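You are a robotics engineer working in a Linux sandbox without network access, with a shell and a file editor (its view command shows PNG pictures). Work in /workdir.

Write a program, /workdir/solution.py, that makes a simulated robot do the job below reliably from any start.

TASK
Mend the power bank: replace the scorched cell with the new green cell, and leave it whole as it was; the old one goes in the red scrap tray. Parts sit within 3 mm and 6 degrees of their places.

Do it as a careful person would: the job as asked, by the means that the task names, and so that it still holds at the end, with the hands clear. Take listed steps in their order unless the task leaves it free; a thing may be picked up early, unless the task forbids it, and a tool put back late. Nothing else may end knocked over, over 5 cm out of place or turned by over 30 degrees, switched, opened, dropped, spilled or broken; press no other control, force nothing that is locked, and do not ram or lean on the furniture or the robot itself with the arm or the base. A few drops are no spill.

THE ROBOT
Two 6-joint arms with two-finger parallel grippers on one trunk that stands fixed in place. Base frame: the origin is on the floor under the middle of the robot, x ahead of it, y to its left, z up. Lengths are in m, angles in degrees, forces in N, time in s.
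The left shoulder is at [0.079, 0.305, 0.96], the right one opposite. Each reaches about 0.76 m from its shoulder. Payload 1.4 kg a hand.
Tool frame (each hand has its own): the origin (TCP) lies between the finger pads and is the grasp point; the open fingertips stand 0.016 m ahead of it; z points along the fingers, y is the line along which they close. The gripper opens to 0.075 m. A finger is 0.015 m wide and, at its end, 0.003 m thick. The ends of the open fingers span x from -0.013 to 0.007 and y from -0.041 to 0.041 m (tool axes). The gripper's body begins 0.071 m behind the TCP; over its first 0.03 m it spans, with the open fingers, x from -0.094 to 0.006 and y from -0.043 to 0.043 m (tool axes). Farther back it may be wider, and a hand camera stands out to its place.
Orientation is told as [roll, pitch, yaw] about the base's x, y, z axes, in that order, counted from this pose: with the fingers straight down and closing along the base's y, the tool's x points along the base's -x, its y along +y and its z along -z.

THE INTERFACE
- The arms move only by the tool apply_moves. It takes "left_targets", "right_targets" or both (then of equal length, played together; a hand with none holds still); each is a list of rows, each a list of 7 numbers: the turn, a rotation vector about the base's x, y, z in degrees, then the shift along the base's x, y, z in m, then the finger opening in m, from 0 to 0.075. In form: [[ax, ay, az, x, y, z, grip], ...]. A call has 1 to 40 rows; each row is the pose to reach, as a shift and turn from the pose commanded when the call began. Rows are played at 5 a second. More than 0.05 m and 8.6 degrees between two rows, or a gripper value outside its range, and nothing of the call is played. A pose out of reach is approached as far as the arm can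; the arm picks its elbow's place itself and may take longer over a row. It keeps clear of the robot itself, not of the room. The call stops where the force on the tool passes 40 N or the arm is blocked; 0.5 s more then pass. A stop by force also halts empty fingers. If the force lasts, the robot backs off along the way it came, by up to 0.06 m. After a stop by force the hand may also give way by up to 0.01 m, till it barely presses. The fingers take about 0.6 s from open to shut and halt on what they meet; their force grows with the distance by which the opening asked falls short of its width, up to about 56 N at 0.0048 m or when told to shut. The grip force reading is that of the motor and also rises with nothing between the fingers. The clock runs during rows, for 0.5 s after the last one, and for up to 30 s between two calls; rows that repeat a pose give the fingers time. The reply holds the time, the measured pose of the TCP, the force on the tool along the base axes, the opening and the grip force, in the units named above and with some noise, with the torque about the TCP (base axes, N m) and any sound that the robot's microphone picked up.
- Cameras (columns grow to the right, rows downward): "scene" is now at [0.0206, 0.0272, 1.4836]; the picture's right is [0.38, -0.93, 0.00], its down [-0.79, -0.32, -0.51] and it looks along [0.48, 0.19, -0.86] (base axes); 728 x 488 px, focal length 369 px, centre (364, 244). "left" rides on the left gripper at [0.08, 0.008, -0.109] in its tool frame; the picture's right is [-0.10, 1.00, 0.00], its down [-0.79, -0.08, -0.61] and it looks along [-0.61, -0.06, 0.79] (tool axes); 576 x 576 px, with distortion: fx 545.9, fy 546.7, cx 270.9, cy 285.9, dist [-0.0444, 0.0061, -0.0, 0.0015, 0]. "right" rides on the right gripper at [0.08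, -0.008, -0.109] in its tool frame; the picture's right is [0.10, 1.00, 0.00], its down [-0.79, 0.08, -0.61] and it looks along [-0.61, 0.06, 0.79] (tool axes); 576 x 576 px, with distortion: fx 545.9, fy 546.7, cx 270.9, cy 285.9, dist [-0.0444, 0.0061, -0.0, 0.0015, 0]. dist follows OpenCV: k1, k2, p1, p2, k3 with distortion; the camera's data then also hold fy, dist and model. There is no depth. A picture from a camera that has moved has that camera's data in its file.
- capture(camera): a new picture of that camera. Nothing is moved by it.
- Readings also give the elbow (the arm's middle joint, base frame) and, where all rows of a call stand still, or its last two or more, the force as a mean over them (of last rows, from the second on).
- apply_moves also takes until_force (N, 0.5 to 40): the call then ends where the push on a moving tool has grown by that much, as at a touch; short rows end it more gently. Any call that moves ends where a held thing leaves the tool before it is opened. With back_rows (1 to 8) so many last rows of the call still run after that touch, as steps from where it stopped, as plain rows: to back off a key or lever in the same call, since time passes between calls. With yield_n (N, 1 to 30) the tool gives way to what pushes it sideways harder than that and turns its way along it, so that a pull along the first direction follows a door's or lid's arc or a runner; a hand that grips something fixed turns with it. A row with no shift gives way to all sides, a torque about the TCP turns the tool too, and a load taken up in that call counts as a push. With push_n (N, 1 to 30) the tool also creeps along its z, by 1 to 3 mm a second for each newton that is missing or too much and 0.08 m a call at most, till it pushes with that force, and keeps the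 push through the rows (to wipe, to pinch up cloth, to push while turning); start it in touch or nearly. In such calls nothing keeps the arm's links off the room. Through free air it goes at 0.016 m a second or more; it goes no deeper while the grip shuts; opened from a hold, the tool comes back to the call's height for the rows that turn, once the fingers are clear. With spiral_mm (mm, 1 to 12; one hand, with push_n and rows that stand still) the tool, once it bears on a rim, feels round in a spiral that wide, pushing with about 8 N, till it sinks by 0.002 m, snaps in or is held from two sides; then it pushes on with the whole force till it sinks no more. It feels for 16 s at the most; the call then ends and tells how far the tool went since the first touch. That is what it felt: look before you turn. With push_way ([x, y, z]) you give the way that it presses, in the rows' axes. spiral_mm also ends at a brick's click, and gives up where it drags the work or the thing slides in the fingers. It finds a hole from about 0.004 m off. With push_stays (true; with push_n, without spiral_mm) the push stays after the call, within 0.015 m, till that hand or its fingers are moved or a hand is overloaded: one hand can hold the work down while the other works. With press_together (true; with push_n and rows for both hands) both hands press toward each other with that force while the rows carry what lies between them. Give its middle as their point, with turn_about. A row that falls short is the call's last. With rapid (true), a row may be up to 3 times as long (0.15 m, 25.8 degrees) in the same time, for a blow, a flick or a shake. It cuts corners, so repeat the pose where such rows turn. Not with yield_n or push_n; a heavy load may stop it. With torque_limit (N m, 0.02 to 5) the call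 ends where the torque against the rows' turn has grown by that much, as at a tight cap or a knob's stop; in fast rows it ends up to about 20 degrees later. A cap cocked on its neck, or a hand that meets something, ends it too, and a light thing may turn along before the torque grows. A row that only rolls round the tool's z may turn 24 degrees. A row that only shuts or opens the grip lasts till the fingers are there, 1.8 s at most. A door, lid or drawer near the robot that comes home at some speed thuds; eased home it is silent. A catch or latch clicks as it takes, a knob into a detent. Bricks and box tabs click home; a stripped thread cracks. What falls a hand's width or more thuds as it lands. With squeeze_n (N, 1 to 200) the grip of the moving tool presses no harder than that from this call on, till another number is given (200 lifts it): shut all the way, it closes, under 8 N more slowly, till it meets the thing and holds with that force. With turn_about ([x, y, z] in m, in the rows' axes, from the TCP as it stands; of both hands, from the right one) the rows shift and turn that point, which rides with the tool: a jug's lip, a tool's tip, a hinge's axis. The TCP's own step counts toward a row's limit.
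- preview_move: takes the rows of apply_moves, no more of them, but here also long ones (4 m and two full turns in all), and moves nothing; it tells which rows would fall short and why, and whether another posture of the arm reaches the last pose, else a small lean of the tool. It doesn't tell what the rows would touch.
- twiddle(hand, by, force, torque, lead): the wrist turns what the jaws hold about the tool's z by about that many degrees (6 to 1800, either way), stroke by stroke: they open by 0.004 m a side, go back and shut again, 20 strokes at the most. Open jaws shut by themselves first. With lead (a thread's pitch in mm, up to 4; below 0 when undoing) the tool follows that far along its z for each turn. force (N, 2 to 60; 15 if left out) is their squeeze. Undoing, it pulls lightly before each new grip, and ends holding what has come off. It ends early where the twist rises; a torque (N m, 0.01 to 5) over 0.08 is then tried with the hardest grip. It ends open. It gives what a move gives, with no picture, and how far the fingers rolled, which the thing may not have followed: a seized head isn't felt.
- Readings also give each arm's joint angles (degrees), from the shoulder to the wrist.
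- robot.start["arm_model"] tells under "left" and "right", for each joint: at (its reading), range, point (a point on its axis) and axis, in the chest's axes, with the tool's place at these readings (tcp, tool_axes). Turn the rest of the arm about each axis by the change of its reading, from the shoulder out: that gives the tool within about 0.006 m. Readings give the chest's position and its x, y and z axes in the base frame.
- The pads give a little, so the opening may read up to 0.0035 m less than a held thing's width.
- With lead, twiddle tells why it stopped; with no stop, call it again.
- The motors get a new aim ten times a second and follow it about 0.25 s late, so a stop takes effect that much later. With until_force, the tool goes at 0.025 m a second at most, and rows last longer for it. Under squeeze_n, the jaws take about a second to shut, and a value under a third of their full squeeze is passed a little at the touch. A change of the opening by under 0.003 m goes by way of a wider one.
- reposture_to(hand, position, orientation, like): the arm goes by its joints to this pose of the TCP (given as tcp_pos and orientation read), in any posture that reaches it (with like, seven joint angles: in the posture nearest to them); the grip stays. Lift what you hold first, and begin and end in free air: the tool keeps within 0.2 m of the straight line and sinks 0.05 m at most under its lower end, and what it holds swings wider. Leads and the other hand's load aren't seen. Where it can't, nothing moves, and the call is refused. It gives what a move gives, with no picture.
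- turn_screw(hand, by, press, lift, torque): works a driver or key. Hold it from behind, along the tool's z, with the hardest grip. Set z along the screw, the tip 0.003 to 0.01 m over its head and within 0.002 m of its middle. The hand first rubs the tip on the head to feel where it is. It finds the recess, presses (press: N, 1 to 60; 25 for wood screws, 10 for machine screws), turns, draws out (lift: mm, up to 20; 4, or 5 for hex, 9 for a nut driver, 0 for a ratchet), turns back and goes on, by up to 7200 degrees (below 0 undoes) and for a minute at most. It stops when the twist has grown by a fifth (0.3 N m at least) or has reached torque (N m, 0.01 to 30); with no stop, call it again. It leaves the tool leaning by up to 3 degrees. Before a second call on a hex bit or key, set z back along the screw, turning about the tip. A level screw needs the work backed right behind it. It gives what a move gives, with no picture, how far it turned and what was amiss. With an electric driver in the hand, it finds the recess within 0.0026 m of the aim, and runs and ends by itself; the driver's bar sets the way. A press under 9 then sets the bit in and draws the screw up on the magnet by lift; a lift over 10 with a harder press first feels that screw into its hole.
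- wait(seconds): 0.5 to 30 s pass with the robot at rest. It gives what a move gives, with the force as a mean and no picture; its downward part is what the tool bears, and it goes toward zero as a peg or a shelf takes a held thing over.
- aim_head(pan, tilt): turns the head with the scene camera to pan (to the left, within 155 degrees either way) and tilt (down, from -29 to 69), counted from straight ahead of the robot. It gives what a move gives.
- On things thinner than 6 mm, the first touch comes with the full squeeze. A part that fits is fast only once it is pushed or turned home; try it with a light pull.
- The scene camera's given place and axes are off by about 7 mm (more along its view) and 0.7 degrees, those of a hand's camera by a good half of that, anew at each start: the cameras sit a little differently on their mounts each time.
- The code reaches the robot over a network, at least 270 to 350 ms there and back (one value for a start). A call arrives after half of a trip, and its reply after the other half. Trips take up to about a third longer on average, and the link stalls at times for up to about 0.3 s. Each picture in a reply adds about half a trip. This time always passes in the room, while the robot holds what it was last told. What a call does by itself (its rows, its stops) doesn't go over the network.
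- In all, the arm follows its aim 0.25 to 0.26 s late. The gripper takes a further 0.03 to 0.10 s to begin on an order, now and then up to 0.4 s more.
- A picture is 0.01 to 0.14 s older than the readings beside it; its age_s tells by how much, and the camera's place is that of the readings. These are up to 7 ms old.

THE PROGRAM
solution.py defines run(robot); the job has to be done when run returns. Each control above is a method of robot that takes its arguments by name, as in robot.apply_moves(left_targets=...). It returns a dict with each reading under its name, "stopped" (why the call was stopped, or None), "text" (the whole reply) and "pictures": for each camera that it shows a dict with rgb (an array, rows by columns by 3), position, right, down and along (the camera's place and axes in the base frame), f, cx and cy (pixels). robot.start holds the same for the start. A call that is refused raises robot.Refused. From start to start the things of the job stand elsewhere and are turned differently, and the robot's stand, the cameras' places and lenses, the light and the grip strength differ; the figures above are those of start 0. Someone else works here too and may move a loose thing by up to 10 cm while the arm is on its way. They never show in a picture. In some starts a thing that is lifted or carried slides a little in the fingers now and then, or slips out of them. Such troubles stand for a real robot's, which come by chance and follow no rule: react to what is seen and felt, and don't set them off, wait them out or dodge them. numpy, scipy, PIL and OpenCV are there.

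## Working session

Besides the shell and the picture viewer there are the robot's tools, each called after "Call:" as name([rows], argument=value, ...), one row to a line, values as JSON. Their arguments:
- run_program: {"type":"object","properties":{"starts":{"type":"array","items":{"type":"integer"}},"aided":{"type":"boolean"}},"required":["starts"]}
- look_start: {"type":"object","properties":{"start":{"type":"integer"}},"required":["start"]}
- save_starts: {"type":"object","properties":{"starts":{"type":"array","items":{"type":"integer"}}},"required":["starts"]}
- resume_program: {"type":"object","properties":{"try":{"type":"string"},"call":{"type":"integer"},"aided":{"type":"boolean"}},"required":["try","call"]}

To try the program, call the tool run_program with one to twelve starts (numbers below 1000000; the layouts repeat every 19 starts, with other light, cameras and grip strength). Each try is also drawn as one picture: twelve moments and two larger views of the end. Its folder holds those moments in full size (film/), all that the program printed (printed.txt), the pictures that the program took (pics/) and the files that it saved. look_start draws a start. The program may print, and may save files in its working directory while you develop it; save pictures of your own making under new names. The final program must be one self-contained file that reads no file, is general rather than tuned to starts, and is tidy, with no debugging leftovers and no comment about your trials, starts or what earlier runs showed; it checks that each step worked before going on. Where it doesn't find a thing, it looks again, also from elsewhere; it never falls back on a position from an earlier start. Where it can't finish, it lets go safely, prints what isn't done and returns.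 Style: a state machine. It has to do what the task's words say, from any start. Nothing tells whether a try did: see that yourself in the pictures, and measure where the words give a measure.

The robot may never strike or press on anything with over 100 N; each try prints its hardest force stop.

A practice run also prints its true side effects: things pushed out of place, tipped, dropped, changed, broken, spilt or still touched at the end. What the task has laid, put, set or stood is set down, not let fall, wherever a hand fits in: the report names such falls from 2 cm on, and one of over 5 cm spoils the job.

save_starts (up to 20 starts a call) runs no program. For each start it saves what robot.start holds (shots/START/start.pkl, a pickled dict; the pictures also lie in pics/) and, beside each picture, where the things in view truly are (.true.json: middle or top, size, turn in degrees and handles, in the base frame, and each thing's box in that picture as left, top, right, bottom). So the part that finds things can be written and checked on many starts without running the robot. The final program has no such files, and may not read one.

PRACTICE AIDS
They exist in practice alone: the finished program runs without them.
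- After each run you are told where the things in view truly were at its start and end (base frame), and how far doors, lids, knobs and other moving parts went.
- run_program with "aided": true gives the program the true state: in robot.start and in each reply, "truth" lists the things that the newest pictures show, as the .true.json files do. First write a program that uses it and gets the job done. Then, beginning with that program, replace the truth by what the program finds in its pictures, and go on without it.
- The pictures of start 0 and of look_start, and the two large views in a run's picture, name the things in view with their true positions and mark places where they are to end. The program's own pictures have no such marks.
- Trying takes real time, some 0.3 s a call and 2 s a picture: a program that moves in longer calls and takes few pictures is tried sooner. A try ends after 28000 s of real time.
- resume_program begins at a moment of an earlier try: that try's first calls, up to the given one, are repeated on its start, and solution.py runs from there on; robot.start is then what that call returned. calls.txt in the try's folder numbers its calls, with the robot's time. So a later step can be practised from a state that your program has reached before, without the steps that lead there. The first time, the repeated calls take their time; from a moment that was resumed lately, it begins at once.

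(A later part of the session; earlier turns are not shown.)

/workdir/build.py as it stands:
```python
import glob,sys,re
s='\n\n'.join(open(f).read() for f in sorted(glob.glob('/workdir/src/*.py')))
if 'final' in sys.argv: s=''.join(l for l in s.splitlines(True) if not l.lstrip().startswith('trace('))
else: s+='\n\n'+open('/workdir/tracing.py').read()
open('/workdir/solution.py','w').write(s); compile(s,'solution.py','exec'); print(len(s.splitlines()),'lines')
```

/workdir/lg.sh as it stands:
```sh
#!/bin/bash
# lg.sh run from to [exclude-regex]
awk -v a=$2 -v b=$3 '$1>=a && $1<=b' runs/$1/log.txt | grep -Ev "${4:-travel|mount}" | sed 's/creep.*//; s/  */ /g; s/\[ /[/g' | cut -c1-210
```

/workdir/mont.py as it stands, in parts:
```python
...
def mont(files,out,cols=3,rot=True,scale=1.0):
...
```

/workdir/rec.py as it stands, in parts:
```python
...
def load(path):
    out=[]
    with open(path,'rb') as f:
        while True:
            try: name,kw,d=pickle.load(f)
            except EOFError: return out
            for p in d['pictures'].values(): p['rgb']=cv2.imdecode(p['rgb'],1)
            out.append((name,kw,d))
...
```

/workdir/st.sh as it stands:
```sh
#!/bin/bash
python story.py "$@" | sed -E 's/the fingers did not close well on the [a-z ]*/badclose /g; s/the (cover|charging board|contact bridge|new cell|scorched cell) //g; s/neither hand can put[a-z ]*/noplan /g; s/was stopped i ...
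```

View /workdir/runs/031_start334/film.png

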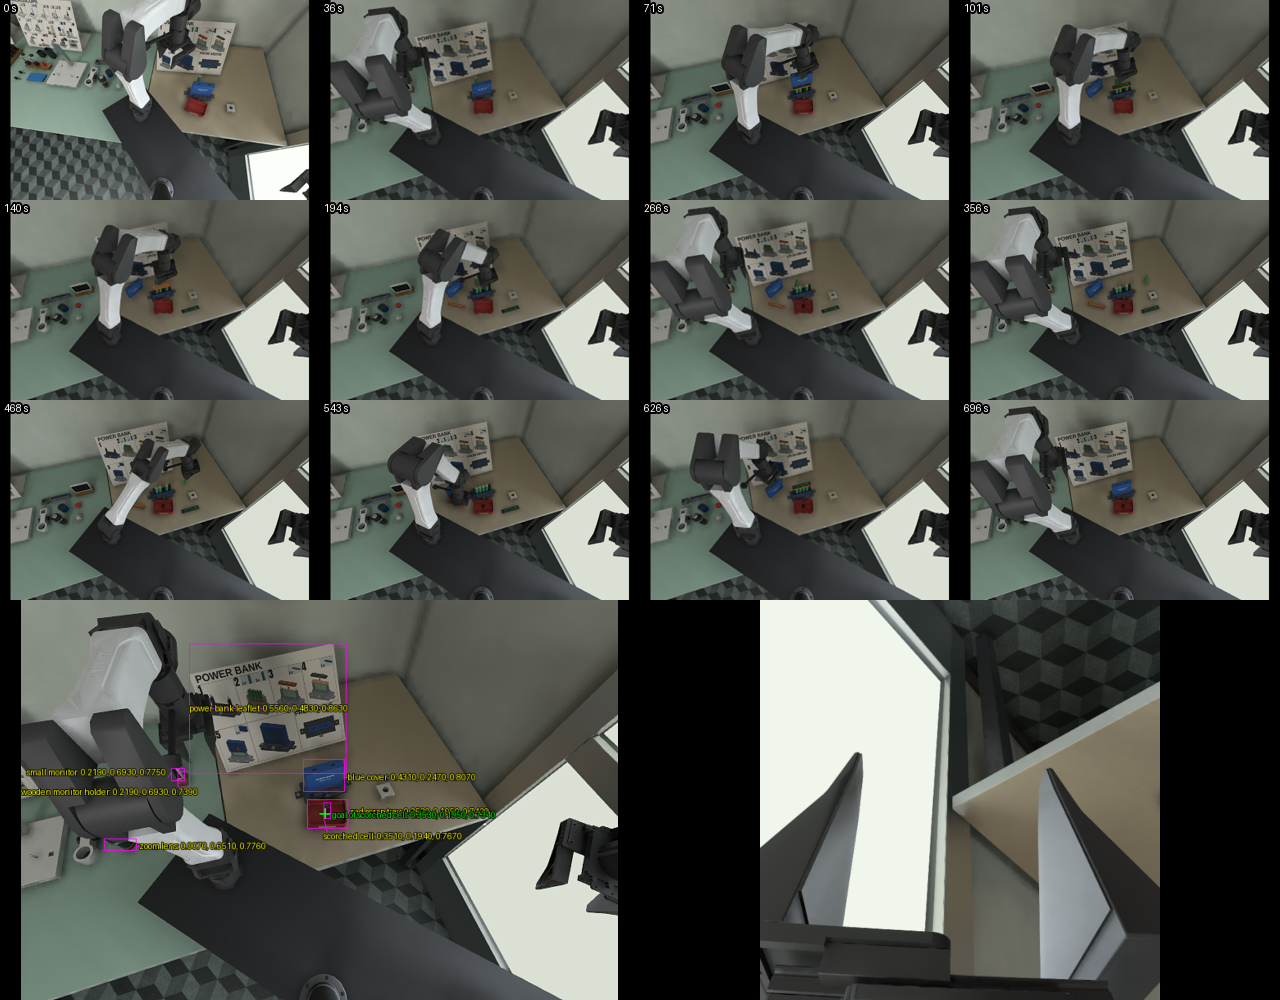

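```bash
cd /workdir; cp solution.py old/final_031.py; ls runs/031_start334 runs/031_start334/film; ls runs/031_start334/pics | wc -l; cat runs/031_start334/printed.txt | cut -c1-1500; cat mont.py
```

```text
runs/031_start334:
calls.txt
film
film.png
pics
printed.txt
solution.py

runs/031_start334/film:
00_0s.png
01_36s.png
02_71s.png
03_101s.png
04_140s.png
05_194s.png
06_266s.png
07_356s.png
08_468s.png
09_543s.png
10_626s.png
11_696s.png
178
line_up: the left arm was stopped in row 9 (left hand): the held thing left the tool; the commanded pose is now the measured one
The power bank is mended.
import sys,cv2,numpy as np,glob,os
def mont(files,out,cols=3,rot=True,scale=1.0):
    ims=[]
    for f in files:
        im=cv2.imread(f) if isinstance(f,str) else f
        if rot and im.shape[0]==576 and im.shape[1]==576: im=im[::-1,::-1].copy()
        if scale!=1: im=cv2.resize(im,None,fx=scale,fy=scale,interpolation=cv2.INTER_CUBIC if scale>1 else cv2.INTER_AREA)
        if isinstance(f,str): cv2.putText(im,os.path.basename(f)[:-4],(5,18),0,0.55,(0,255,255),1)
        ims.append(im)
    h=max(i.shape[0] for i in ims); w=max(i.shape[1] for i in ims)
    rows=(len(ims)+cols-1)//cols
    M=np.zeros((rows*h,cols*w,3),np.uint8)
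    for k,im in enumerate(ims):
        M[(k//cols)*h:(k//cols)*h+im.shape[0],(k%cols)*w:(k%cols)*w+im.shape[1]]=im
    cv2.imwrite(out,M)
if __name__=='__main__':
    mont([f for f in sys.argv[4:] if os.path.exists(f)],sys.argv[1],int(sys.argv[2]),True,float(sys.argv[3]))
```

```bash
cd /workdir; ls runs/031_start334/pics | tail -14; cat > inside.py <<'EOF'
import sys,glob,cv2,numpy as np,os,json
from mont import mont
ims=[]
for d in sorted(glob.glob(f'runs/{sys.argv[1]}_*')):
    hand=sorted([f for f in glob.glob(d+'/pics/*.png') if 'scene' not in f])
    im=cv2.imread(hand[-4])[::-1,::-1].copy()
    im=(255*(im/255)**.7).astype('uint8')
    cv2.putText(im,d[-3:],(5,40),0,1.3,(0,255,255),3)
    ims.append(cv2.resize(im,(380,380),interpolation=cv2.INTER_AREA))
mont(ims,'v/a.png',4)
EOF
python inside.py 031
```

```text
308_left.json
308_left.png
314_left.json
314_left.png
316_scene.json
316_scene.png
318_left.json
318_left.png
322_left.json
322_left.png
324_left.json
324_left.png
343_left.json
343_left.png
```

View /workdir/v/a.png

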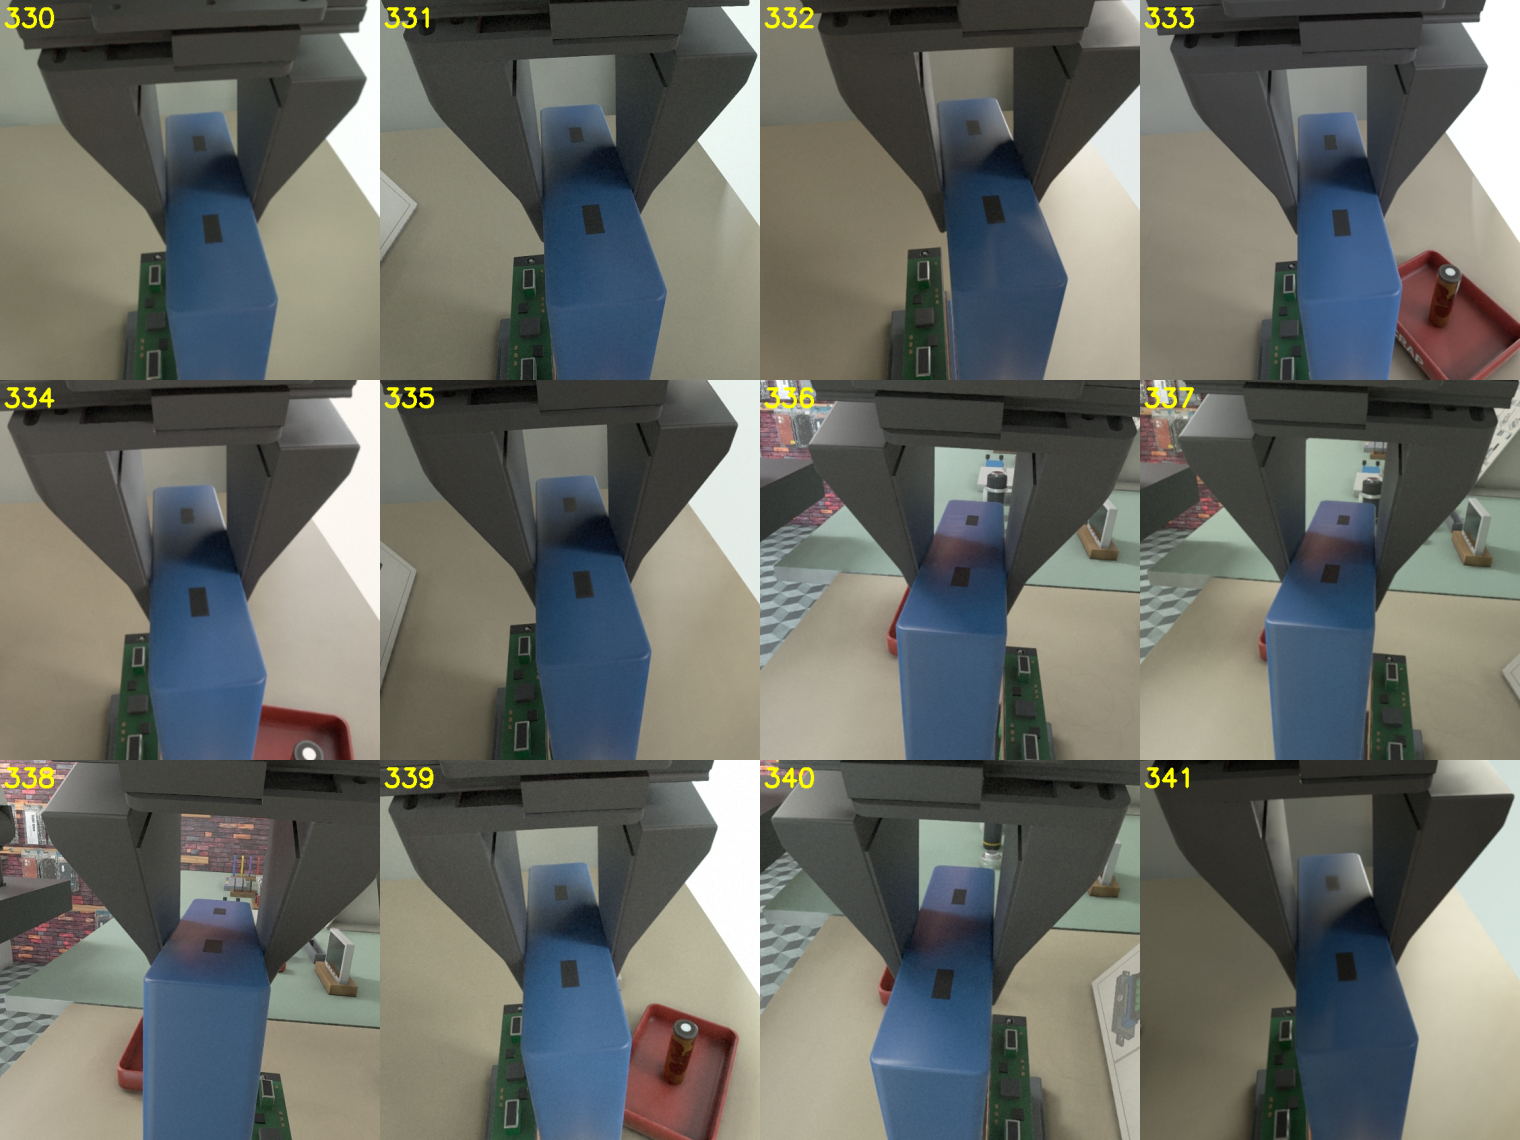

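```bash
cd /workdir; cat runs/031_start334/pics/316_scene.json | head -c 600; cat > inside.py <<'EOF'
import sys,glob,cv2,numpy as np,os,json,pickle
from mont import mont
# bank position by layout
pos={}
for f in glob.glob('shots/*/pics/*scene*.true.json'):
    n=int(f.split('/')[1]); d=json.load(open(f)); d=d if isinstance(d,list) else d.get('things',d.get('truth'))
    for t in d:
        if t['name']=='blue cover' and 'centre' in t: pos[n%19]=np.array(t['centre'])
def crop(f,p,r=34):
    j=json.load(open(f[:-4]+'.json')); v=p-np.array(j['position']); z=v@j['along']
    u,w=int(j['cx']+j['f']*(v@j['right'])/z),int(j['cy']+j['f']*(v@j['down'])/z)
    im=cv2.imread(f)[w-r:w+r,u-r:u+r]
    return cv2.resize((255*(im/255)**.65).astype('uint8'),(190,190),interpolation=cv2.INTER_CUBIC)
ims=[]
for d in sorted(glob.glob(f'runs/{sys.argv[1]}_*')):
    n=int(d.split('start')[1]); sc=sorted(glob.glob(d+'/pics/*scene.png'),key=lambda f:int(os.path.basename(f).split('_')[0]))
    for k,f in enumerate(sc[-4:]):
        im=crop(f,pos[n%19])
        if k==0: cv2.putText(im,str(n),(3,20),0,.7,(0,255,255),2)
        ims.append(im)
mont(ims,'v/a.png',8)
EOF
python inside.py 031
```

```text
{"position": [0.0157, 0.033, 1.4817], "right": [0.4716, -0.8818, 0.0], "down": [-0.7682, -0.4108, -0.491], "along": [0.4329, 0.2315, -0.8712], "f": 339.6, "cx": 364.0, "cy": 244.0, "age_s": 0.105}
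```

View /workdir/v/a.png

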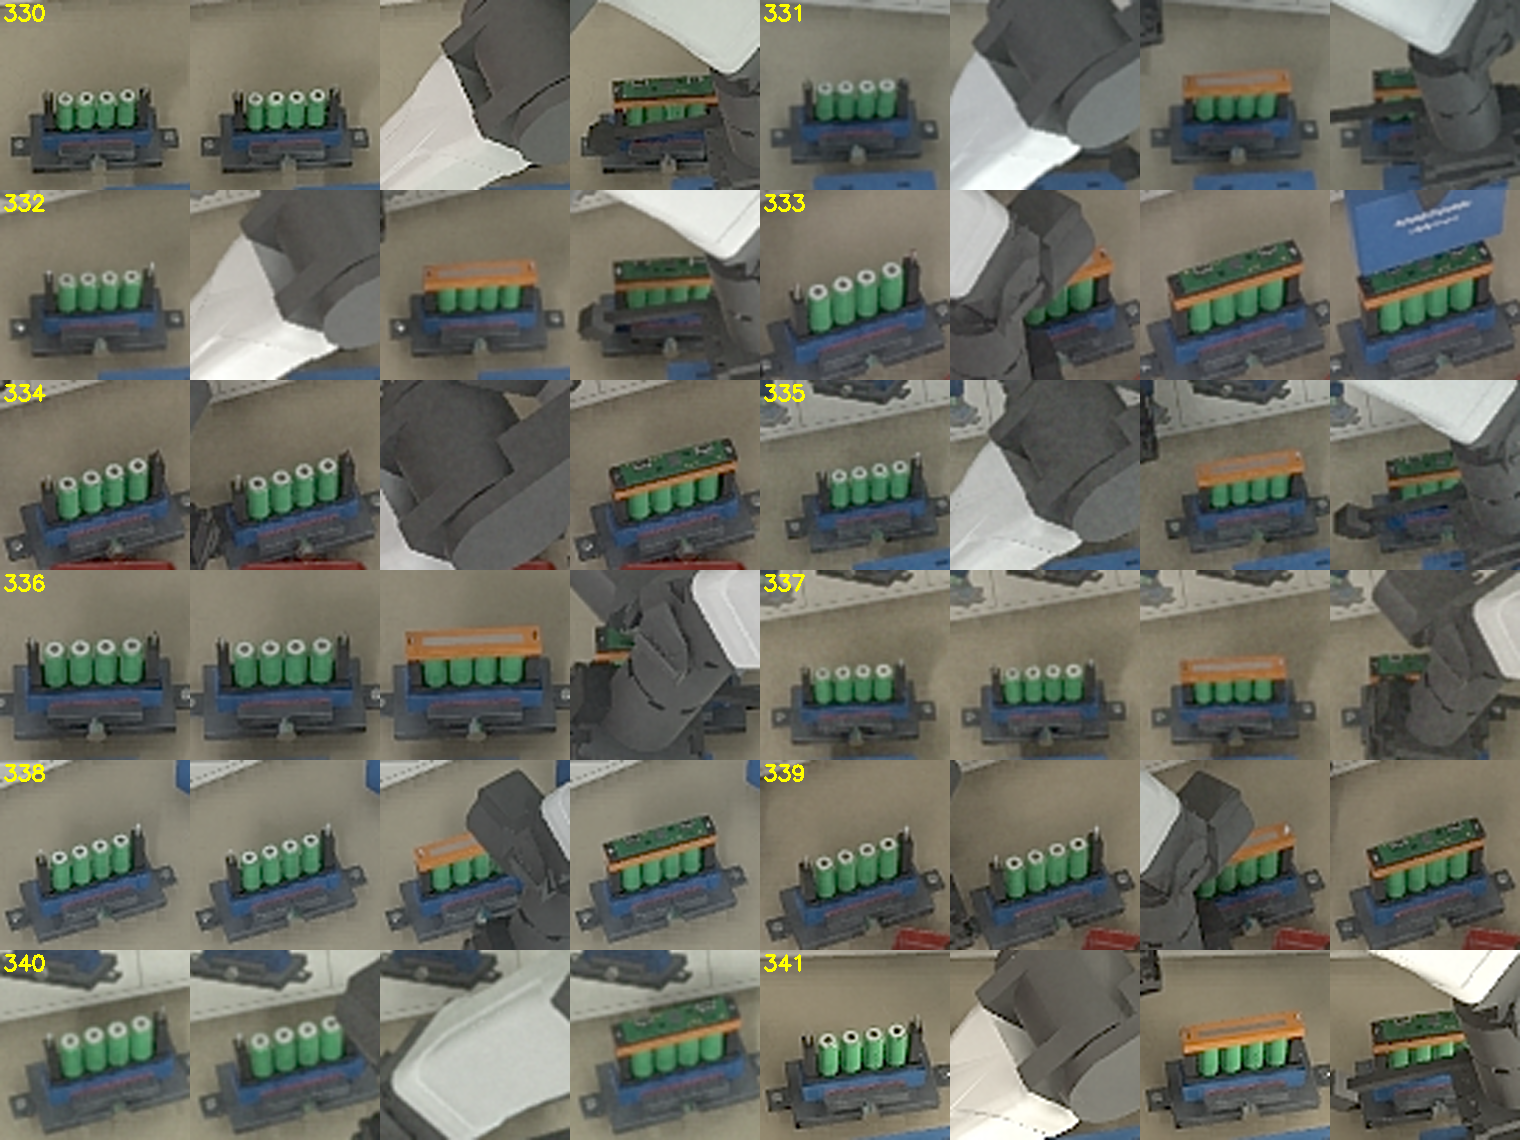

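```bash
cd /workdir; head -5 runs/031_start333/calls.txt | cut -c1-250; ls runs/031_start333/pics/*.png | tail -16 | xargs -n1 basename | tr '\n' ' '; echo; ls runs/031_start339/pics/*.png | xargs -n1 basename | tr '\n' ' '; cat exp.sh; cat e5.py; cat e4.py
```

```text
1 4.5 s apply_moves
2 8.3 s apply_moves
3 9.9 s aim_head
4 10.3 s capture
5 13.0 s aim_head
229_left.png 231_left.png 243_left.png 245_left.png 247_left.png 254_left.png 256_scene.png 258_left.png 262_left.png 266_left.png 295_left.png 297_scene.png 299_left.png 302_left.png 306_left.png 331_left.png 
000_left.png 000_right.png 000_scene.png 005_scene.png 007_scene.png 010_left.png 012_left.png 015_left.png 018_left.png 020_left.png 030_left.png 032_scene.png 035_left.png 044_left.png 047_left.png 050_left.png 058_left.png 060_scene.png 063_left.png 074_left.png 077_left.png 079_left.png 090_left.png 092_left.png 099_left.png 102_scene.png 104_left.png 115_left.png 117_left.png 120_left.png 122_left.png 127_left.png 129_scene.png 131_left.png 140_left.png 143_left.png 145_left.png 152_left.png 159_left.png 169_left.png 171_scene.png 173_left.png 176_left.png 179_left.png 193_left.png 196_scene.png 198_left.png 200_left.png 209_left.png 211_scene.png 213_left.png 215_left.png 217_left.png 230_left.png 232_left.png 236_left.png 241_left.png 243_scene.png 245_left.png 247_left.png 249_left.png 260_left.png 262_left.png 264_left.png 270_left.png 273_scene.png 275_left.png 278_left.png 281_left.png 302_left.png #!/bin/bash
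# exp.sh FILE: build the dev solution with an experiment's run() appended
cd /workdir && python build.py && cat $1 >> solution.py

class DropJob(Job):
    """lets parts go at low heights: while lifting, lowering or arriving"""
    def due(self,mode):
        k=self.total-len(self.steps)
        if self.drops.get(k)!=mode: return False
        del self.drops[k]; return True
    def fling(self,target,step,tag):
        a,p=self.arm,self.part
        _w('DROP',tag,p.name,(carry(p.pose,p.middle)/MM).round())
        a.grip=self.plan.grasp.opening
        try: a.glide(target,step)
        except Trouble as e: _w('  (fling)',e)
        a.grip=0; a.gap=0
        raise Trouble('slipped out of the fingers')
    def lift(self):
        if self.due('lift'):
            a,p,g=self.arm,self.part,self.rng; r=p.rise(p.pose); p.seated=False
            a.glide(shift(z=g.uniform(.01,min(r+.018,.05) if r else .04))@a.pose,3*MM,touching=True)
            self.fling(shift(*(g.normal(0,.012,2)*(not r)),.015)@a.pose,3*MM if r else 6*MM,'lift')
        return super().lift()
    def carry_over(self):
        if self.due('down'):
            a,g=self.arm,self.rng; end=self.over(.02)@turn(np.r_[g.normal(0,5,2),0]*DEG); d=unit((a.pose-end)[:3,3]*(1,1,0))*g.uniform(0,.06)
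            self.planner.go(a,shift(*d[:2],.025)@end); self.fling(end,.016,'down')
        return super().carry_over()
    def aim(self):
        if self.due('down'):
            a,g=self.arm,self.rng; a.glide(self.over(self.part.guided+g.uniform(0,.015),g.normal(0,.002,2)),4*MM); self.fling(a.pose,.003,'seat')
        return super().aim()
def run(robot):
    robot=Rec(robot); _T['robot']=robot; _T['log']=open('log.txt','w'); _T['looks']=open('looks.pkl','wb')
    j=DropJob(robot); j.rng=g=np.random.default_rng(int(robot.start['pictures']['scene']['rgb'].sum()))
    j.drops={int(k):g.choice(['lift','down']) for k in g.permutation(8)[:NDROPS]}; j.total=8
    import contextlib,io,traceback
    try:
        with contextlib.redirect_stdout(_T['log']): j.run()
        print('left',len(j.steps))
    except Exception: traceback.print_exc(file=_T['log']); _T['log'].flush(); print('CRASH')
    robot.aim_head(pan=-150,tilt=-25)

class DropJob(Job):
    """drops the part of given steps once, part of the way to its goal"""
    def maybe(self,h):
        a,p,g=self.arm,self.part,self.rng; k=self.total-len(self.steps)
        if k not in self.drops: return
        self.drops.remove(k)
        way=difference(self.over(h),a.pose); s=g.uniform(*self.span); s=1-s if self.place==IN_BANK else s; way*=s
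        if way[5]<0: way[5]*=g.uniform(0,.8)
        else: way[5]/=s**.5
        way[:2]+=g.normal(0,5,2)*DEG
        try: self.planner.go(a,nudged(a.pose,way))
        except Trouble: way[:2]=0; self.planner.go(a,nudged(a.pose,way))
        if globals().get('ROLL'):
            for r in np.array([1,-1])*g.choice([1,-1])*g.uniform(*ROLL):
                try: self.planner.go(a,a.pose@turn(X*r*DEG)); break
                except Trouble: pass
        _w('DROP',p.name,(carry(p.pose,p.middle)/MM).round()); a.set_grip(.06); a.set_grip(0)
    def carry_over(self): self.maybe(.03); return super().carry_over()
    def line_up(self): self.maybe(self.part.free+.02); return super().line_up()
def run(robot):
    robot=Rec(robot); _T['robot']=robot; _T['log']=open('log.txt','w'); _T['looks']=open('looks.pkl','wb')
    j=DropJob(robot); j.rng=g=np.random.default_rng(int(robot.start['pictures']['scene']['rgb'].sum()))
    j.drops,j.total,j.span=SETUP(g); j.steps=j.steps[:j.total]
    import contextlib,io,traceback
    try:
        with contextlib.redirect_stdout(_T['log']): j.run()
        print('left',len(j.steps))
    except Exception: traceback.print_exc(file=_T['log']); _T['log'].flush(); print('CRASH')
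    robot.aim_head(pan=-150,tilt=-25)
```

```bash
cd /workdir; a=runs/031_start333/pics; b=runs/031_start339/pics; python mont.py v/a.png 5 0.55 $a/254_left.png $a/262_left.png $a/266_left.png $a/295_left.png $a/306_left.png $b/090_left.png $b/145_left.png $b/152_left.png $b/159_left.png $b/232_left.png
```

```text
(no output)
```

View /workdir/v/a.png

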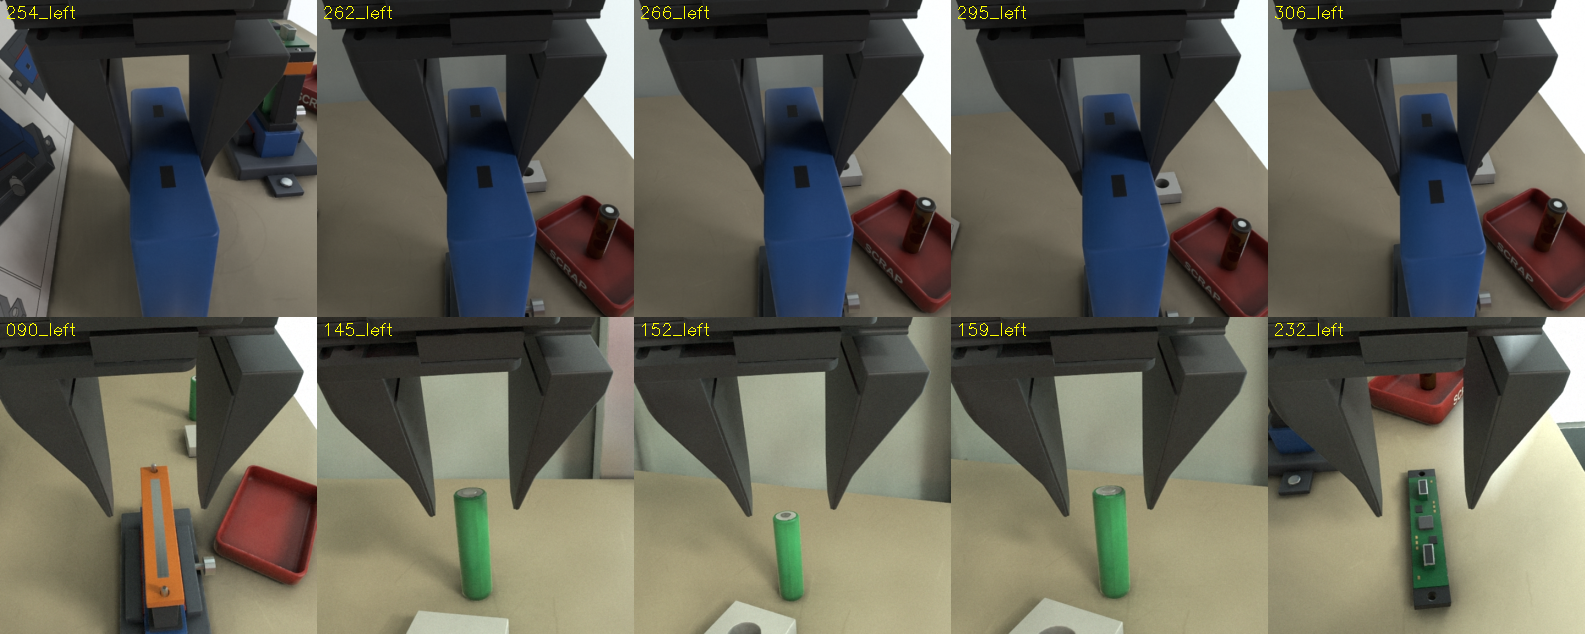

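```bash
cd /workdir; awk 'length>120 {print FILENAME": "FNR": "$0}' src/*.py; cat ed.py; python build.py
```

```text
src/20_vision.py: 192:     like = np.dstack([like] + [1 - like.max(axis=2) * (paint not in (CHARRED, METAL)) for paint in range(BLACK, METAL + 1)])
src/30_things.py: 173:         return self._replace(up=self.up @ frame[:3, :3], way=inv(frame) @ self.way, outcome=inv(frame) @ self.outcome @ frame)
src/50_bench.py: 182:         """At most 1: how blotchy and brown a charred thing is, or how well another's label and contacts lack its hue."""
src/50_bench.py: 231:         score = (found.match * found.support / (found.support + 1 + size / 50) + 0.5 * self.markings(look, thing, found.pose)
src/50_bench.py: 251:         paints, rests, guesses = (thing.painted, thing.rests, thing.hints[:]) if tumbled else ([thing.hue], [UPRIGHT], [])
src/50_bench.py: 254:             guesses += [shift(z=TRAY_FLOOR * self.in_tray(thing, placed)) @ placed for _, placed in spots[:2 + len(rests)]]
src/50_bench.py: 255:         sightings = sorted((self.sighting(look, thing, guess, level_spread(guess, 8, 4)) for guess in guesses), key=first)
src/50_bench.py: 258:         sightings = [(score, placed, found) for score, placed, found in sightings if score > least and found.match > 0.43]
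src/50_bench.py: 276:         return [thing for thing in self.things(self.vise, self.rack, self.plate, self.old, *(arm.load for arm in self.arms))
src/50_bench.py: 291:         return tray in self.things(thing) and np.all(np.abs(carry(inv(tray.pose) @ placed, thing.middle))[:2] < tray.high[:2])
src/50_bench.py: 332:         known = np.max([thing.shape.silhouette(look.view, inv(look.camera) @ thing.pose) for thing in self.things()], axis=0)
src/50_bench.py: 343:         self.heights = np.where(beyond, np.interp(depth, (0.01, 0.145), (0, 0.27)), np.interp(depth, (0.006, 0.014), (0, 0.05)))
src/55_planner.py: 49:         mishaps = sum(any(np.abs((tool - other) * (1, 1, 1, 7)).max() < 0.1 for tool in tools) for other in self.mishaps)
src/55_planner.py: 60:         """(cost, pose) of places on the bare table for each of the turns, away from its edge and with room for the hand."""
src/55_planner.py: 125:         leaving = np.array([cost + np.min([efforts(twin) for twin in part.twins(placed)], axis=0) for cost, placed in stops])

def sub(f,a,b,n=1):
    f='/workdir/src/'+F[f]; s=open(f).read(); assert s.count(a)>=1,(f,a); open(f,'w').write(s.replace(a,b) if n==0 else s.replace(a,b,n))
def between(f,a,b,new):
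    f='/workdir/src/'+F[f]; s=open(f).read(); i=s.index(a); j=s.index(b,i+1) if b else len(s); open(f,'w').write(s[:i]+new+s[j:])
F=dict(geo='10_geometry.py',vis='20_vision.py',things='30_things.py',arm='40_arm.py',bench='50_bench.py',plan='55_planner.py',job='60_job.py')
2070 lines
```

Call:
run_program(starts=[333,339,342,343,344,345,346,347,348,349,351,360], aided=true)

```text
start 333: the program ran to its end; ended at 489 s after 249 calls; force stops 0; side effects: none; picture: runs/032_start333/film.png
truly, at the start (base frame, m): new green cell middle [0.606, 0.275, 0.763], turned 98.0 degrees; blue cover middle [0.502, 0.247, 0.807], turned -45.0 degrees; red scrap tray top [0.457, 0.122, 0.734], turned 162.0 degrees; silver lens adapter middle [0.134, 0.594, 0.742], turned -45.0 degrees; red scrap tray middle [0.457, 0.122, 0.742], turned 162.0 degrees; red column knob middle [0.194, 0.654, 0.739], turned -45.0 degrees; white cell holder middle [0.58, 0.071, 0.739], turned -45.0 degrees; small monitor middle [0.29, 0.693, 0.775], turned -45.0 degrees
truly, at the end (base frame, m): blue cover middle [0.502, 0.247, 0.807], turned -45.0 degrees; scorched cell middle [0.46, 0.122, 0.767], turned -37.0 degrees; red scrap tray top [0.458, 0.122, 0.734], turned 162.0 degrees; red column knob middle [0.194, 0.654, 0.739], turned -45.0 degrees; small monitor middle [0.29, 0.693, 0.775], turned -45.0 degrees; wooden monitor holder middle [0.29, 0.693, 0.739], turned -45.0 degrees
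The power bank is mended.

start 339: the program ran to its end; ended at 489 s after 257 calls; force stops 0; side effects: none; picture: runs/032_start339/film.png
truly, at the start (base frame, m): new green cell middle [0.624, 0.029, 0.763], turned 75.0 degrees; blue cover middle [0.502, 0.247, 0.807], turned -45.0 degrees; red scrap tray top [0.453, 0.131, 0.734], turned -78.0 degrees; red scrap tray middle [0.453, 0.131, 0.742], turned -78.0 degrees; white cell holder middle [0.58, 0.071, 0.739], turned -45.0 degrees
truly, at the end (base frame, m): blue cover middle [0.502, 0.247, 0.807], turned -45.0 degrees; scorched cell middle [0.455, 0.131, 0.767], turned -39.0 degrees; red scrap tray top [0.453, 0.131, 0.734], turned -78.0 degrees; small monitor middle [0.29, 0.693, 0.775], turned -45.0 degrees; wooden monitor holder middle [0.29, 0.693, 0.739], turned -45.0 degrees
The power bank is mended.

start 342: the program ran to its end; ended at 509 s after 264 calls; force stops 0; side effects: none; picture: runs/032_start342/film.png
truly, at the start (base frame, m): new green cell middle [0.456, 0.149, 0.763], turned -107.0 degrees; blue cover middle [0.467, 0.283, 0.807], turned -45.0 degrees; red scrap tray top [0.269, 0.368, 0.734], turned -45.0 degrees; red scrap tray middle [0.269, 0.368, 0.742], turned -45.0 degrees; power bank leaflet middle [0.614, 0.469, 0.863], turned -50.0 degrees; small monitor middle [0.255, 0.728, 0.775], turned -45.0 degrees
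truly, at the end (base frame, m): blue cover middle [0.467, 0.283, 0.807], turned -45.0 degrees; scorched cell middle [0.287, 0.349, 0.767], turned -66.0 degrees; red scrap tray top [0.269, 0.368, 0.734], turned -45.0 degrees; red scrap tray middle [0.269, 0.368, 0.742], turned -45.0 degrees; small monitor middle [0.255, 0.728, 0.775], turned -45.0 degrees; wooden monitor holder middle [0.255, 0.728, 0.739], turned -45.0 degrees; power bank leaflet middle [0.614, 0.469, 0.863], turned -50.0 degrees
The power bank is mended.

start 343: the program ran to its end; ended at 500 s after 256 calls; force stops 0; side effects: none; picture: runs/032_start343/film.png
truly, at the start (base frame, m): new green cell middle [0.495, 0.121, 0.763], turned 28.0 degrees; blue cover middle [0.48, -0.03, 0.807], turned -90.0 degrees; red scrap tray top [0.354, -0.076, 0.734], turned 15.0 degrees; red scrap tray middle [0.354, -0.076, 0.742], turned 15.0 degrees; white cell holder middle [0.41, -0.21, 0.739], turned -90.0 degrees
truly, at the end (base frame, m): green cell middle [0.48, 0.002, 0.783], turned -90.0 degrees; orange contact bridge middle [0.48, -0.03, 0.82], turned -90.0 degrees; blue cover middle [0.48, -0.03, 0.807], turned -90.0 degrees; scorched cell middle [0.352, -0.074, 0.767], turned -86.0 degrees; red scrap tray top [0.354, -0.076, 0.734], turned 15.0 degrees; white cell holder middle [0.41, -0.21, 0.739], turned -90.0 degrees; silver lens adapter middle [0.465, 0.475, 0.742], turned -90.0 degrees; zoom lens middle [0.465, 0.555, 0.776], turned -90.0 degrees; red column knob middle [0.55, 0.475, 0.739], turned -90.0 degrees; red scrap tray middle [0.354, -0.076, 0.742], turned 15.0 degrees; blue camera middle [0.55, 0.555, 0.75], turned -90.0 degrees; small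 monitor middle [0.645, 0.435, 0.775], turned -90.0 degrees
The power bank is mended.

start 344: the program ran to its end; ended at 478 s after 246 calls; force stops 0; side effects: none; picture: runs/032_start344/film.png
truly, at the start (base frame, m): new green cell middle [0.457, 0.403, 0.763], turned 137.0 degrees; blue cover middle [0.431, 0.247, 0.807], turned -45.0 degrees; red scrap tray top [0.233, 0.332, 0.734], turned -45.0 degrees; red scrap tray middle [0.233, 0.332, 0.742], turned -45.0 degrees; power bank leaflet middle [0.584, 0.496, 0.863], turned -53.0 degrees; silver lens adapter middle [0.064, 0.594, 0.742], turned -45.0 degrees; red column knob middle [0.124, 0.654, 0.739], turned -45.0 degrees; white cell holder middle [0.509, 0.071, 0.739], turned -45.0 degrees
truly, at the end (base frame, m): blue cover middle [0.431, 0.247, 0.807], turned -45.0 degrees; scorched cell middle [0.251, 0.312, 0.767], turned -85.0 degrees; red scrap tray top [0.233, 0.332, 0.734], turned -45.0 degrees; red scrap tray middle [0.233, 0.332, 0.742], turned -45.0 degrees; small monitor middle [0.219, 0.693, 0.775], turned -45.0 degrees; wooden monitor holder middle [0.219, 0.693, 0.739], turned -45.0 degrees; zoom lens middle [0.007, 0.651, 0.776], turned -45.0 degrees; power bank leaflet middle [0.584, 0.496, 0.863], turned -53.0 degrees
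The power bank is mended.

start 345: the program ran to its end; ended at 468 s after 244 calls; force stops 0; side effects: none; picture: runs/032_start345/film.png
truly, at the start (base frame, m): new green cell middle [0.29, -0.147, 0.763], turned 127.0 degrees; blue cover middle [0.48, -0.03, 0.807], turned -90.0 degrees; red scrap tray top [0.4, 0.17, 0.734], turned -90.0 degrees; red scrap tray middle [0.4, 0.17, 0.742], turned -90.0 degrees; white cell holder middle [0.41, -0.21, 0.739], turned -90.0 degrees; power bank leaflet middle [0.693, -0.106, 0.863], turned -70.0 degrees
truly, at the end (base frame, m): blue cover middle [0.48, -0.03, 0.807], turned -90.0 degrees; scorched cell middle [0.405, 0.173, 0.767], turned -130.0 degrees; red scrap tray top [0.4, 0.17, 0.734], turned -90.0 degrees; white cell holder middle [0.41, -0.21, 0.739], turned -90.0 degrees; red scrap tray middle [0.4, 0.17, 0.742], turned -90.0 degrees; silver lens adapter middle [0.465, 0.475, 0.742], turned -90.0 degrees; zoom lens middle [0.465, 0.555, 0.776], turned -90.0 degrees; red column knob middle [0.55, 0.475, 0.739], turned -90.0 degrees; blue camera middle [0.55, 0.555, 0.75], turned -90.0 degrees; small monitor middle [0.645, 0.435, 0.775], turned -90.0 degrees
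The power bank is mended.

start 346: the program ran to its end; ended at 476 s after 243 calls; force stops 0; side effects: none; picture: runs/032_start346/film.png
truly, at the start (base frame, m): new green cell middle [0.511, -0.172, 0.763], turned 179.0 degrees; blue cover middle [0.48, -0.03, 0.807], turned -90.0 degrees; red scrap tray top [0.4, 0.17, 0.734], turned -90.0 degrees; red scrap tray middle [0.4, 0.17, 0.742], turned -90.0 degrees; white cell holder middle [0.41, -0.21, 0.739], turned -90.0 degrees; power bank leaflet middle [0.702, -0.124, 0.863], turned -71.0 degrees
truly, at the end (base frame, m): new green cell middle [0.48, -0.041, 0.783], turned -180.0 degrees; blue cover middle [0.48, -0.03, 0.807], turned -90.0 degrees; scorched cell middle [0.403, 0.173, 0.767], turned -130.0 degrees; red scrap tray top [0.4, 0.17, 0.734], turned -90.0 degrees; white cell holder middle [0.41, -0.21, 0.739], turned -90.0 degrees; red scrap tray middle [0.4, 0.17, 0.742], turned -90.0 degrees; silver lens adapter middle [0.465, 0.475, 0.742], turned -90.0 degrees; zoom lens middle [0.465, 0.555, 0.776], turned -90.0 degrees; red column knob middle [0.55, 0.475, 0.739], turned -90.0 degrees; blue camera middle [0.55, 0.555, 0.75], turned -90.0 degrees; small monitor middle [0.645, 0.435, 0.775], turned -90.0 degrees
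The power bank is mended.

start 347: the program ran to its end; ended at 504 s after 263 calls; force stops 0; side effects: none; picture: runs/032_start347/film.png
truly, at the start (base frame, m): new green cell middle [0.48, -0.171, 0.763], turned -26.0 degrees; blue cover middle [0.48, -0.03, 0.807], turned -90.0 degrees; red scrap tray top [0.4, 0.17, 0.734], turned -90.0 degrees; red scrap tray middle [0.4, 0.17, 0.742], turned -90.0 degrees; white cell holder middle [0.41, -0.21, 0.739], turned -90.0 degrees; power bank leaflet middle [0.66, -0.032, 0.863], turned -84.0 degrees
truly, at the end (base frame, m): blue cover middle [0.48, -0.03, 0.807], turned -90.0 degrees; scorched cell middle [0.404, 0.173, 0.767], turned -129.0 degrees; red scrap tray top [0.4, 0.17, 0.734], turned -90.0 degrees; white cell holder middle [0.41, -0.21, 0.739], turned -90.0 degrees; silver lens adapter middle [0.465, 0.475, 0.742], turned -90.0 degrees; red scrap tray middle [0.4, 0.17, 0.742], turned -90.0 degrees; zoom lens middle [0.465, 0.555, 0.776], turned -90.0 degrees; red column knob middle [0.55, 0.475, 0.739], turned -90.0 degrees; small monitor middle [0.645, 0.435, 0.775], turned -90.0 degrees
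The power bank is mended.

start 348: the program ran to its end; ended at 477 s after 235 calls; force stops 0; side effects: none; picture: runs/032_start348/film.png
truly, at the start (base frame, m): new green cell middle [0.43, 0.131, 0.763], turned 168.0 degrees; blue cover middle [0.431, 0.247, 0.807], turned -45.0 degrees; red scrap tray top [0.233, 0.332, 0.734], turned -45.0 degrees; red scrap tray middle [0.233, 0.332, 0.742], turned -45.0 degrees; small monitor middle [0.219, 0.693, 0.775], turned -45.0 degrees; power bank leaflet middle [0.635, 0.406, 0.863], turned -64.0 degrees; wooden monitor holder middle [0.219, 0.693, 0.739], turned -45.0 degrees; white cell holder middle [0.509, 0.071, 0.739], turned -45.0 degrees
truly, at the end (base frame, m): blue cover middle [0.431, 0.247, 0.807], turned -45.0 degrees; scorched cell middle [0.263, 0.325, 0.767], turned -85.0 degrees; red scrap tray top [0.233, 0.332, 0.734], turned -45.0 degrees; red scrap tray middle [0.233, 0.332, 0.742], turned -45.0 degrees; small monitor middle [0.219, 0.693, 0.775], turned -45.0 degrees; wooden monitor holder middle [0.219, 0.693, 0.739], turned -45.0 degrees; zoom lens middle [0.007, 0.651, 0.776], turned -45.0 degrees
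The power bank is mended.

start 349: the program ran to its end; ended at 498 s after 240 calls; force stops 0; side effects: none; picture: runs/032_start349/film.png
truly, at the start (base frame, m): new green cell middle [0.33, 0.456, 0.763], turned 105.0 degrees; blue cover middle [0.396, 0.354, 0.807], turned -45.0 degrees; red scrap tray top [0.198, 0.438, 0.734], turned -45.0 degrees; red scrap tray middle [0.198, 0.438, 0.742], turned -45.0 degrees; white cell holder middle [0.474, 0.177, 0.739], turned -45.0 degrees; power bank leaflet middle [0.583, 0.602, 0.863], turned -40.0 degrees
truly, at the end (base frame, m): blue cover middle [0.396, 0.354, 0.807], turned -45.0 degrees; scorched cell middle [0.23, 0.432, 0.767], turned 114.0 degrees; red scrap tray top [0.198, 0.438, 0.734], turned -45.0 degrees; red scrap tray middle [0.198, 0.438, 0.742], turned -45.0 degrees; small monitor middle [0.184, 0.799, 0.775], turned -45.0 degrees; zoom lens middle [-0.028, 0.757, 0.776], turned -45.0 degrees
The power bank is mended.

start 351: the program ran to its end; ended at 469 s after 231 calls; force stops 0; side effects: none; picture: runs/032_start351/film.png
truly, at the start (base frame, m): new green cell middle [0.571, 0.231, 0.763], turned 94.0 degrees; blue cover middle [0.396, 0.354, 0.807], turned -45.0 degrees; red scrap tray top [0.198, 0.438, 0.734], turned -45.0 degrees; red scrap tray middle [0.198, 0.438, 0.742], turned -45.0 degrees; white cell holder middle [0.474, 0.177, 0.739], turned -45.0 degrees; power bank leaflet middle [0.614, 0.541, 0.863], turned -31.0 degrees
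truly, at the end (base frame, m): blue cover middle [0.396, 0.354, 0.807], turned -45.0 degrees; scorched cell middle [0.229, 0.433, 0.767], turned 116.0 degrees; red scrap tray top [0.198, 0.438, 0.734], turned -45.0 degrees; red scrap tray middle [0.198, 0.438, 0.742], turned -45.0 degrees; small monitor middle [0.184, 0.799, 0.775], turned -45.0 degrees; zoom lens middle [-0.028, 0.757, 0.776], turned -45.0 degrees
The power bank is mended.

start 360: the program ran to its end; ended at 459 s after 232 calls; force stops 0; side effects: none; picture: runs/032_start360/film.png
truly, at the start (base frame, m): new green cell middle [0.482, 0.334, 0.763], turned -37.0 degrees; blue cover middle [0.431, 0.318, 0.807], turned -45.0 degrees; red scrap tray top [0.233, 0.403, 0.734], turned -45.0 degrees; red scrap tray middle [0.233, 0.403, 0.742], turned -45.0 degrees; white cell holder middle [0.509, 0.141, 0.739], turned -45.0 degrees; power bank leaflet middle [0.584, 0.557, 0.863], turned -52.0 degrees
truly, at the end (base frame, m): blue cover middle [0.431, 0.318, 0.807], turned -45.0 degrees; scorched cell middle [0.265, 0.399, 0.767], turned 95.0 degrees; red scrap tray top [0.233, 0.403, 0.734], turned -45.0 degrees; red scrap tray middle [0.233, 0.403, 0.742], turned -45.0 degrees; power bank leaflet middle [0.584, 0.557, 0.863], turned -52.0 degrees
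The power bank is mended.
```

```bash
cd /workdir; ./st.sh 032; grep -n "== .*new cell" runs/032_start339/log.txt | head; ./lg.sh 032_start339 128 160 | head -50
```

```text
# 032_start333 cpu 57 (+z0 m0.50 [59 -119 38]) l3>+z0 (+z0 m0.68 [54 93 33]) l1>+z0
# 032_start339 cpu 58 (+z0 m0.52 [49 -115 38]) l6>+z0
# 032_start342 cpu 56
# 032_start343 cpu 57 (+z0 m0.51 [45 -128 37]) r5>+z0
# 032_start344 cpu 61 (+z0 m0.69 [-177 68 9]) l0>+z0
# 032_start345 cpu 58 (+z1 m0.58 [-206 -75 38]) r3>+z0 (+z0 m0.66 [117 -191 31]) r3>+z0
# 032_start346 cpu 55 (+z0 m0.60 [-208 -76 37]) r4>+z0
# 032_start347 cpu 58 (+z1 m0.59 [-207 -75 38]) r3>+z0 (+z0 m0.62 [138 0 32]) r3>+z0
# 032_start348 cpu 56 (+z0 m0.70 [81 -83 32]) l1>+z0
# 032_start349 cpu 58 (+z0 m0.57 [-175 -60 37]) l2>+z0
# 032_start351 cpu 56 (+z0 m0.60 [-175 -61 38]) l2>+z0 (+z0 m0.69 [209 38 33]) l1>+z0
# 032_start360 cpu 56 (+z0 m0.64 [25 46 32]) l2>+z0 (+z0 m0.64 [-175 -60 36]) l5>+z0 (+z0 m0.68 [25 47 33]) l1>+z0
228: 103 == choose new cell in the power bank cpu 26
230: 103 == approach new cell in the power bank cpu 35
240: 109 == grasp new cell in the power bank cpu 35
243: 110 == lift new cell in the power bank cpu 35
247: 112 == replan new cell in the power bank cpu 35
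255: 114 == line_up new cell in the power bank cpu 36
264: 119 == aim new cell in the power bank cpu 37
276: 129 == insert new cell in the power bank cpu 37
281: 131 == aim new cell in the power bank cpu 37
289: 137 == insert new cell in the power bank cpu 37
 128 mv l 2 t 258.2 [0.9 -0.2 108.9] F [-1.6, -0.8, -1.1] gap 17.3 30.7 
 129 mv l 2 t 259.5 [1.1 -0.1 109.6] F [0.0, 0.2, -0.7] gap 17.3 31.0 
 129 lined [-0.12 0.16 0.03 -0.78 -0.31 26.25]
 129 == insert new cell in the power bank cpu 37
 130 mv l 5 t 261.3 [2.1 0.7 107.6] F [-0.5, -0.5, 0.1] gap 17.3 31.1 
 130 insert 20.6 [0.3 -0.33 0.1 0.76 0.96 24.35]
 131 mv l 7 t 263.5 [3.7 1.5 106.5] F [-1.4, 0.3, 0.5] gap 17.3 30.7 
 131 insert 15.45 [0.88 -0.98 -0.17 3.09 2.3 23.38]
 131 == aim new cell in the power bank cpu 37
 132 mv l 3 t 265.0 [1.5 -1.1 111.5] F [1.0, -0.4, -1.7] gap 17.3 30.8 
 133 mv l 2 t 266.4 [3.5 0.2 113.6] F [-3.7, -0.3, -0.1] gap 17.3 31.0 
 134 mv l 2 t 267.6 [3.1 0. 112.5] F [-1.1, 0.4, 0.0] gap 17.3 30.5 
 135 vise 0.64 122 corr [0.03 -0.08 -0.11 0.37 0.27 0.2 ] 
 136 mv l 2 t 269.5 [3.2 1.5 111.4] F [0.3, 0.5, -0.8] gap 17.3 30.7 
 137 mv l 2 t 270.7 [2.7 0.1 109.9] F [-0.6, -1.1, 0.2] gap 17.3 30.8 
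 137 lined [0.18 -0.13 -0.01 0.18 0.23 27.35]
 137 == insert new cell in the power bank cpu 37
 138 mv l 6 t 272.7 [2.7 -0. 106.7] F [-0.8, 1.2, 1.9] gap 17.3 31.4 
 138 insert 20.6 [0.24 -0.21 -0.02 0.21 0.16 24.16]
 139 mv l 7 t 275.0 [2.3 -0.7 98.2] F [-0.6, -0.4, -0.3] gap 17.3 30.7 
 139 insert 15.45 [-0.09 -0.02 -0. -0.31 -0.92 15.64]
 140 mv l 5 t 276.8 [2.2 -0.7 92.4] F [-0.8, -0.1, 0.4] gap 17.3 31.5 
 140 insert 10.3 [-0.07 0.02 -0.08 -0.48 -0.89 9.76]
 141 mv l 5 t 278.6 [2.2 -0.7 89. ] F [0.2, 0.0, 0.3] gap 17.3 30.5 
 141 insert 5.15 [0. -0.02 -0.13 -0.44 -0.74 6.42]
 142 mv l 6 t 280.7 [2.3 -0.7 82.7] F [-0.3, 0.1, 2.4] gap 17.3 30.7 
 142 insert 0.0 [-0.17 0.07 -0.02 -0.41 -0.93 0.06]
 142 == press new cell in the power bank cpu 37
 143 mv l 3 t 282.1 [2.2 -0.5 82.5] F [-1.2, 0.4, 0.6] gap 17.3 30.6 
 143 press 3.0 [-0.24 -0.05 -0.06 -0.37 -0.83 -0.12]
 143 == release new cell in the power bank cpu 37
 144 mv l 2 t 283.4 [2.2 -0.4 82.7] F [-0.7, 0.3, 1.2] gap 17.3 30.3 
 145 mv l 5 t 285.2 [3.4 0.2 83.1] F [0.2, 0.1, 0.1] gap 39.2 0.2 
 146 mv l 8 t 287.6 [-34.7 0.4 114.3] F [0.0, 0.2, -0.4] gap 39.2 0.0 
 146 == verify new cell in the power bank cpu 37
 147 vise 0.66 221 corr [-0.06 -0.08 0.1 0.43 0.38 0.03] 
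 147 measure new cell True 0.85 32 [0.22 -0.24 -0.01 0.15 0.18 -0.64] mid [10.06 -0.57 52.62] TRUE [11.31 0. 53. ] yaw 105.0 tilt 0
 147 verify [-0.01 -0.3 -0.06 -0.27 -0.58 -0.58]
 147 == step_done new cell in the power bank cpu 38
 147 == count_cells new cell in the power bank cpu 38
 148 mv l 24 t 294.6 [-337.1 -53.5 281.2] F [1.0, -0.4, 0.9] gap 39.2 0.2 
 150 head vise 0.76 59.36
 150 greens [0.59 0.62 0.6 0.6 ]
 150 == next_step new cell in the power bank cpu 38
 150 == choose contact bridge in the power bank cpu 38
 150 plan contact bridge 1.0 left tool z [0.08 -0. -1. ] at [-2.35 0. 19.45] goal +z0 [0. 0. 0. 0. 0. 86.]
 150 == approach contact bridge in the power bank cpu 40
 151 mv l 28 t 305.0 [-204. -49.5 76.4] F [0.8, 0.5, -0.6] gap 43.2 0.0 
 152 vise 0.67 56 corr [-0.05 -0.2 -0.2 0.15 -0.45 0.41] 
 152 measure contact bridge True 0.94 219 [-0.02 0.03 0.02 -0.87 0.3 0.15] mid [-181.2 -49.64 5.12] TRUE [-180.31 -50.2 4. ] yaw 0.0 tilt 0
```

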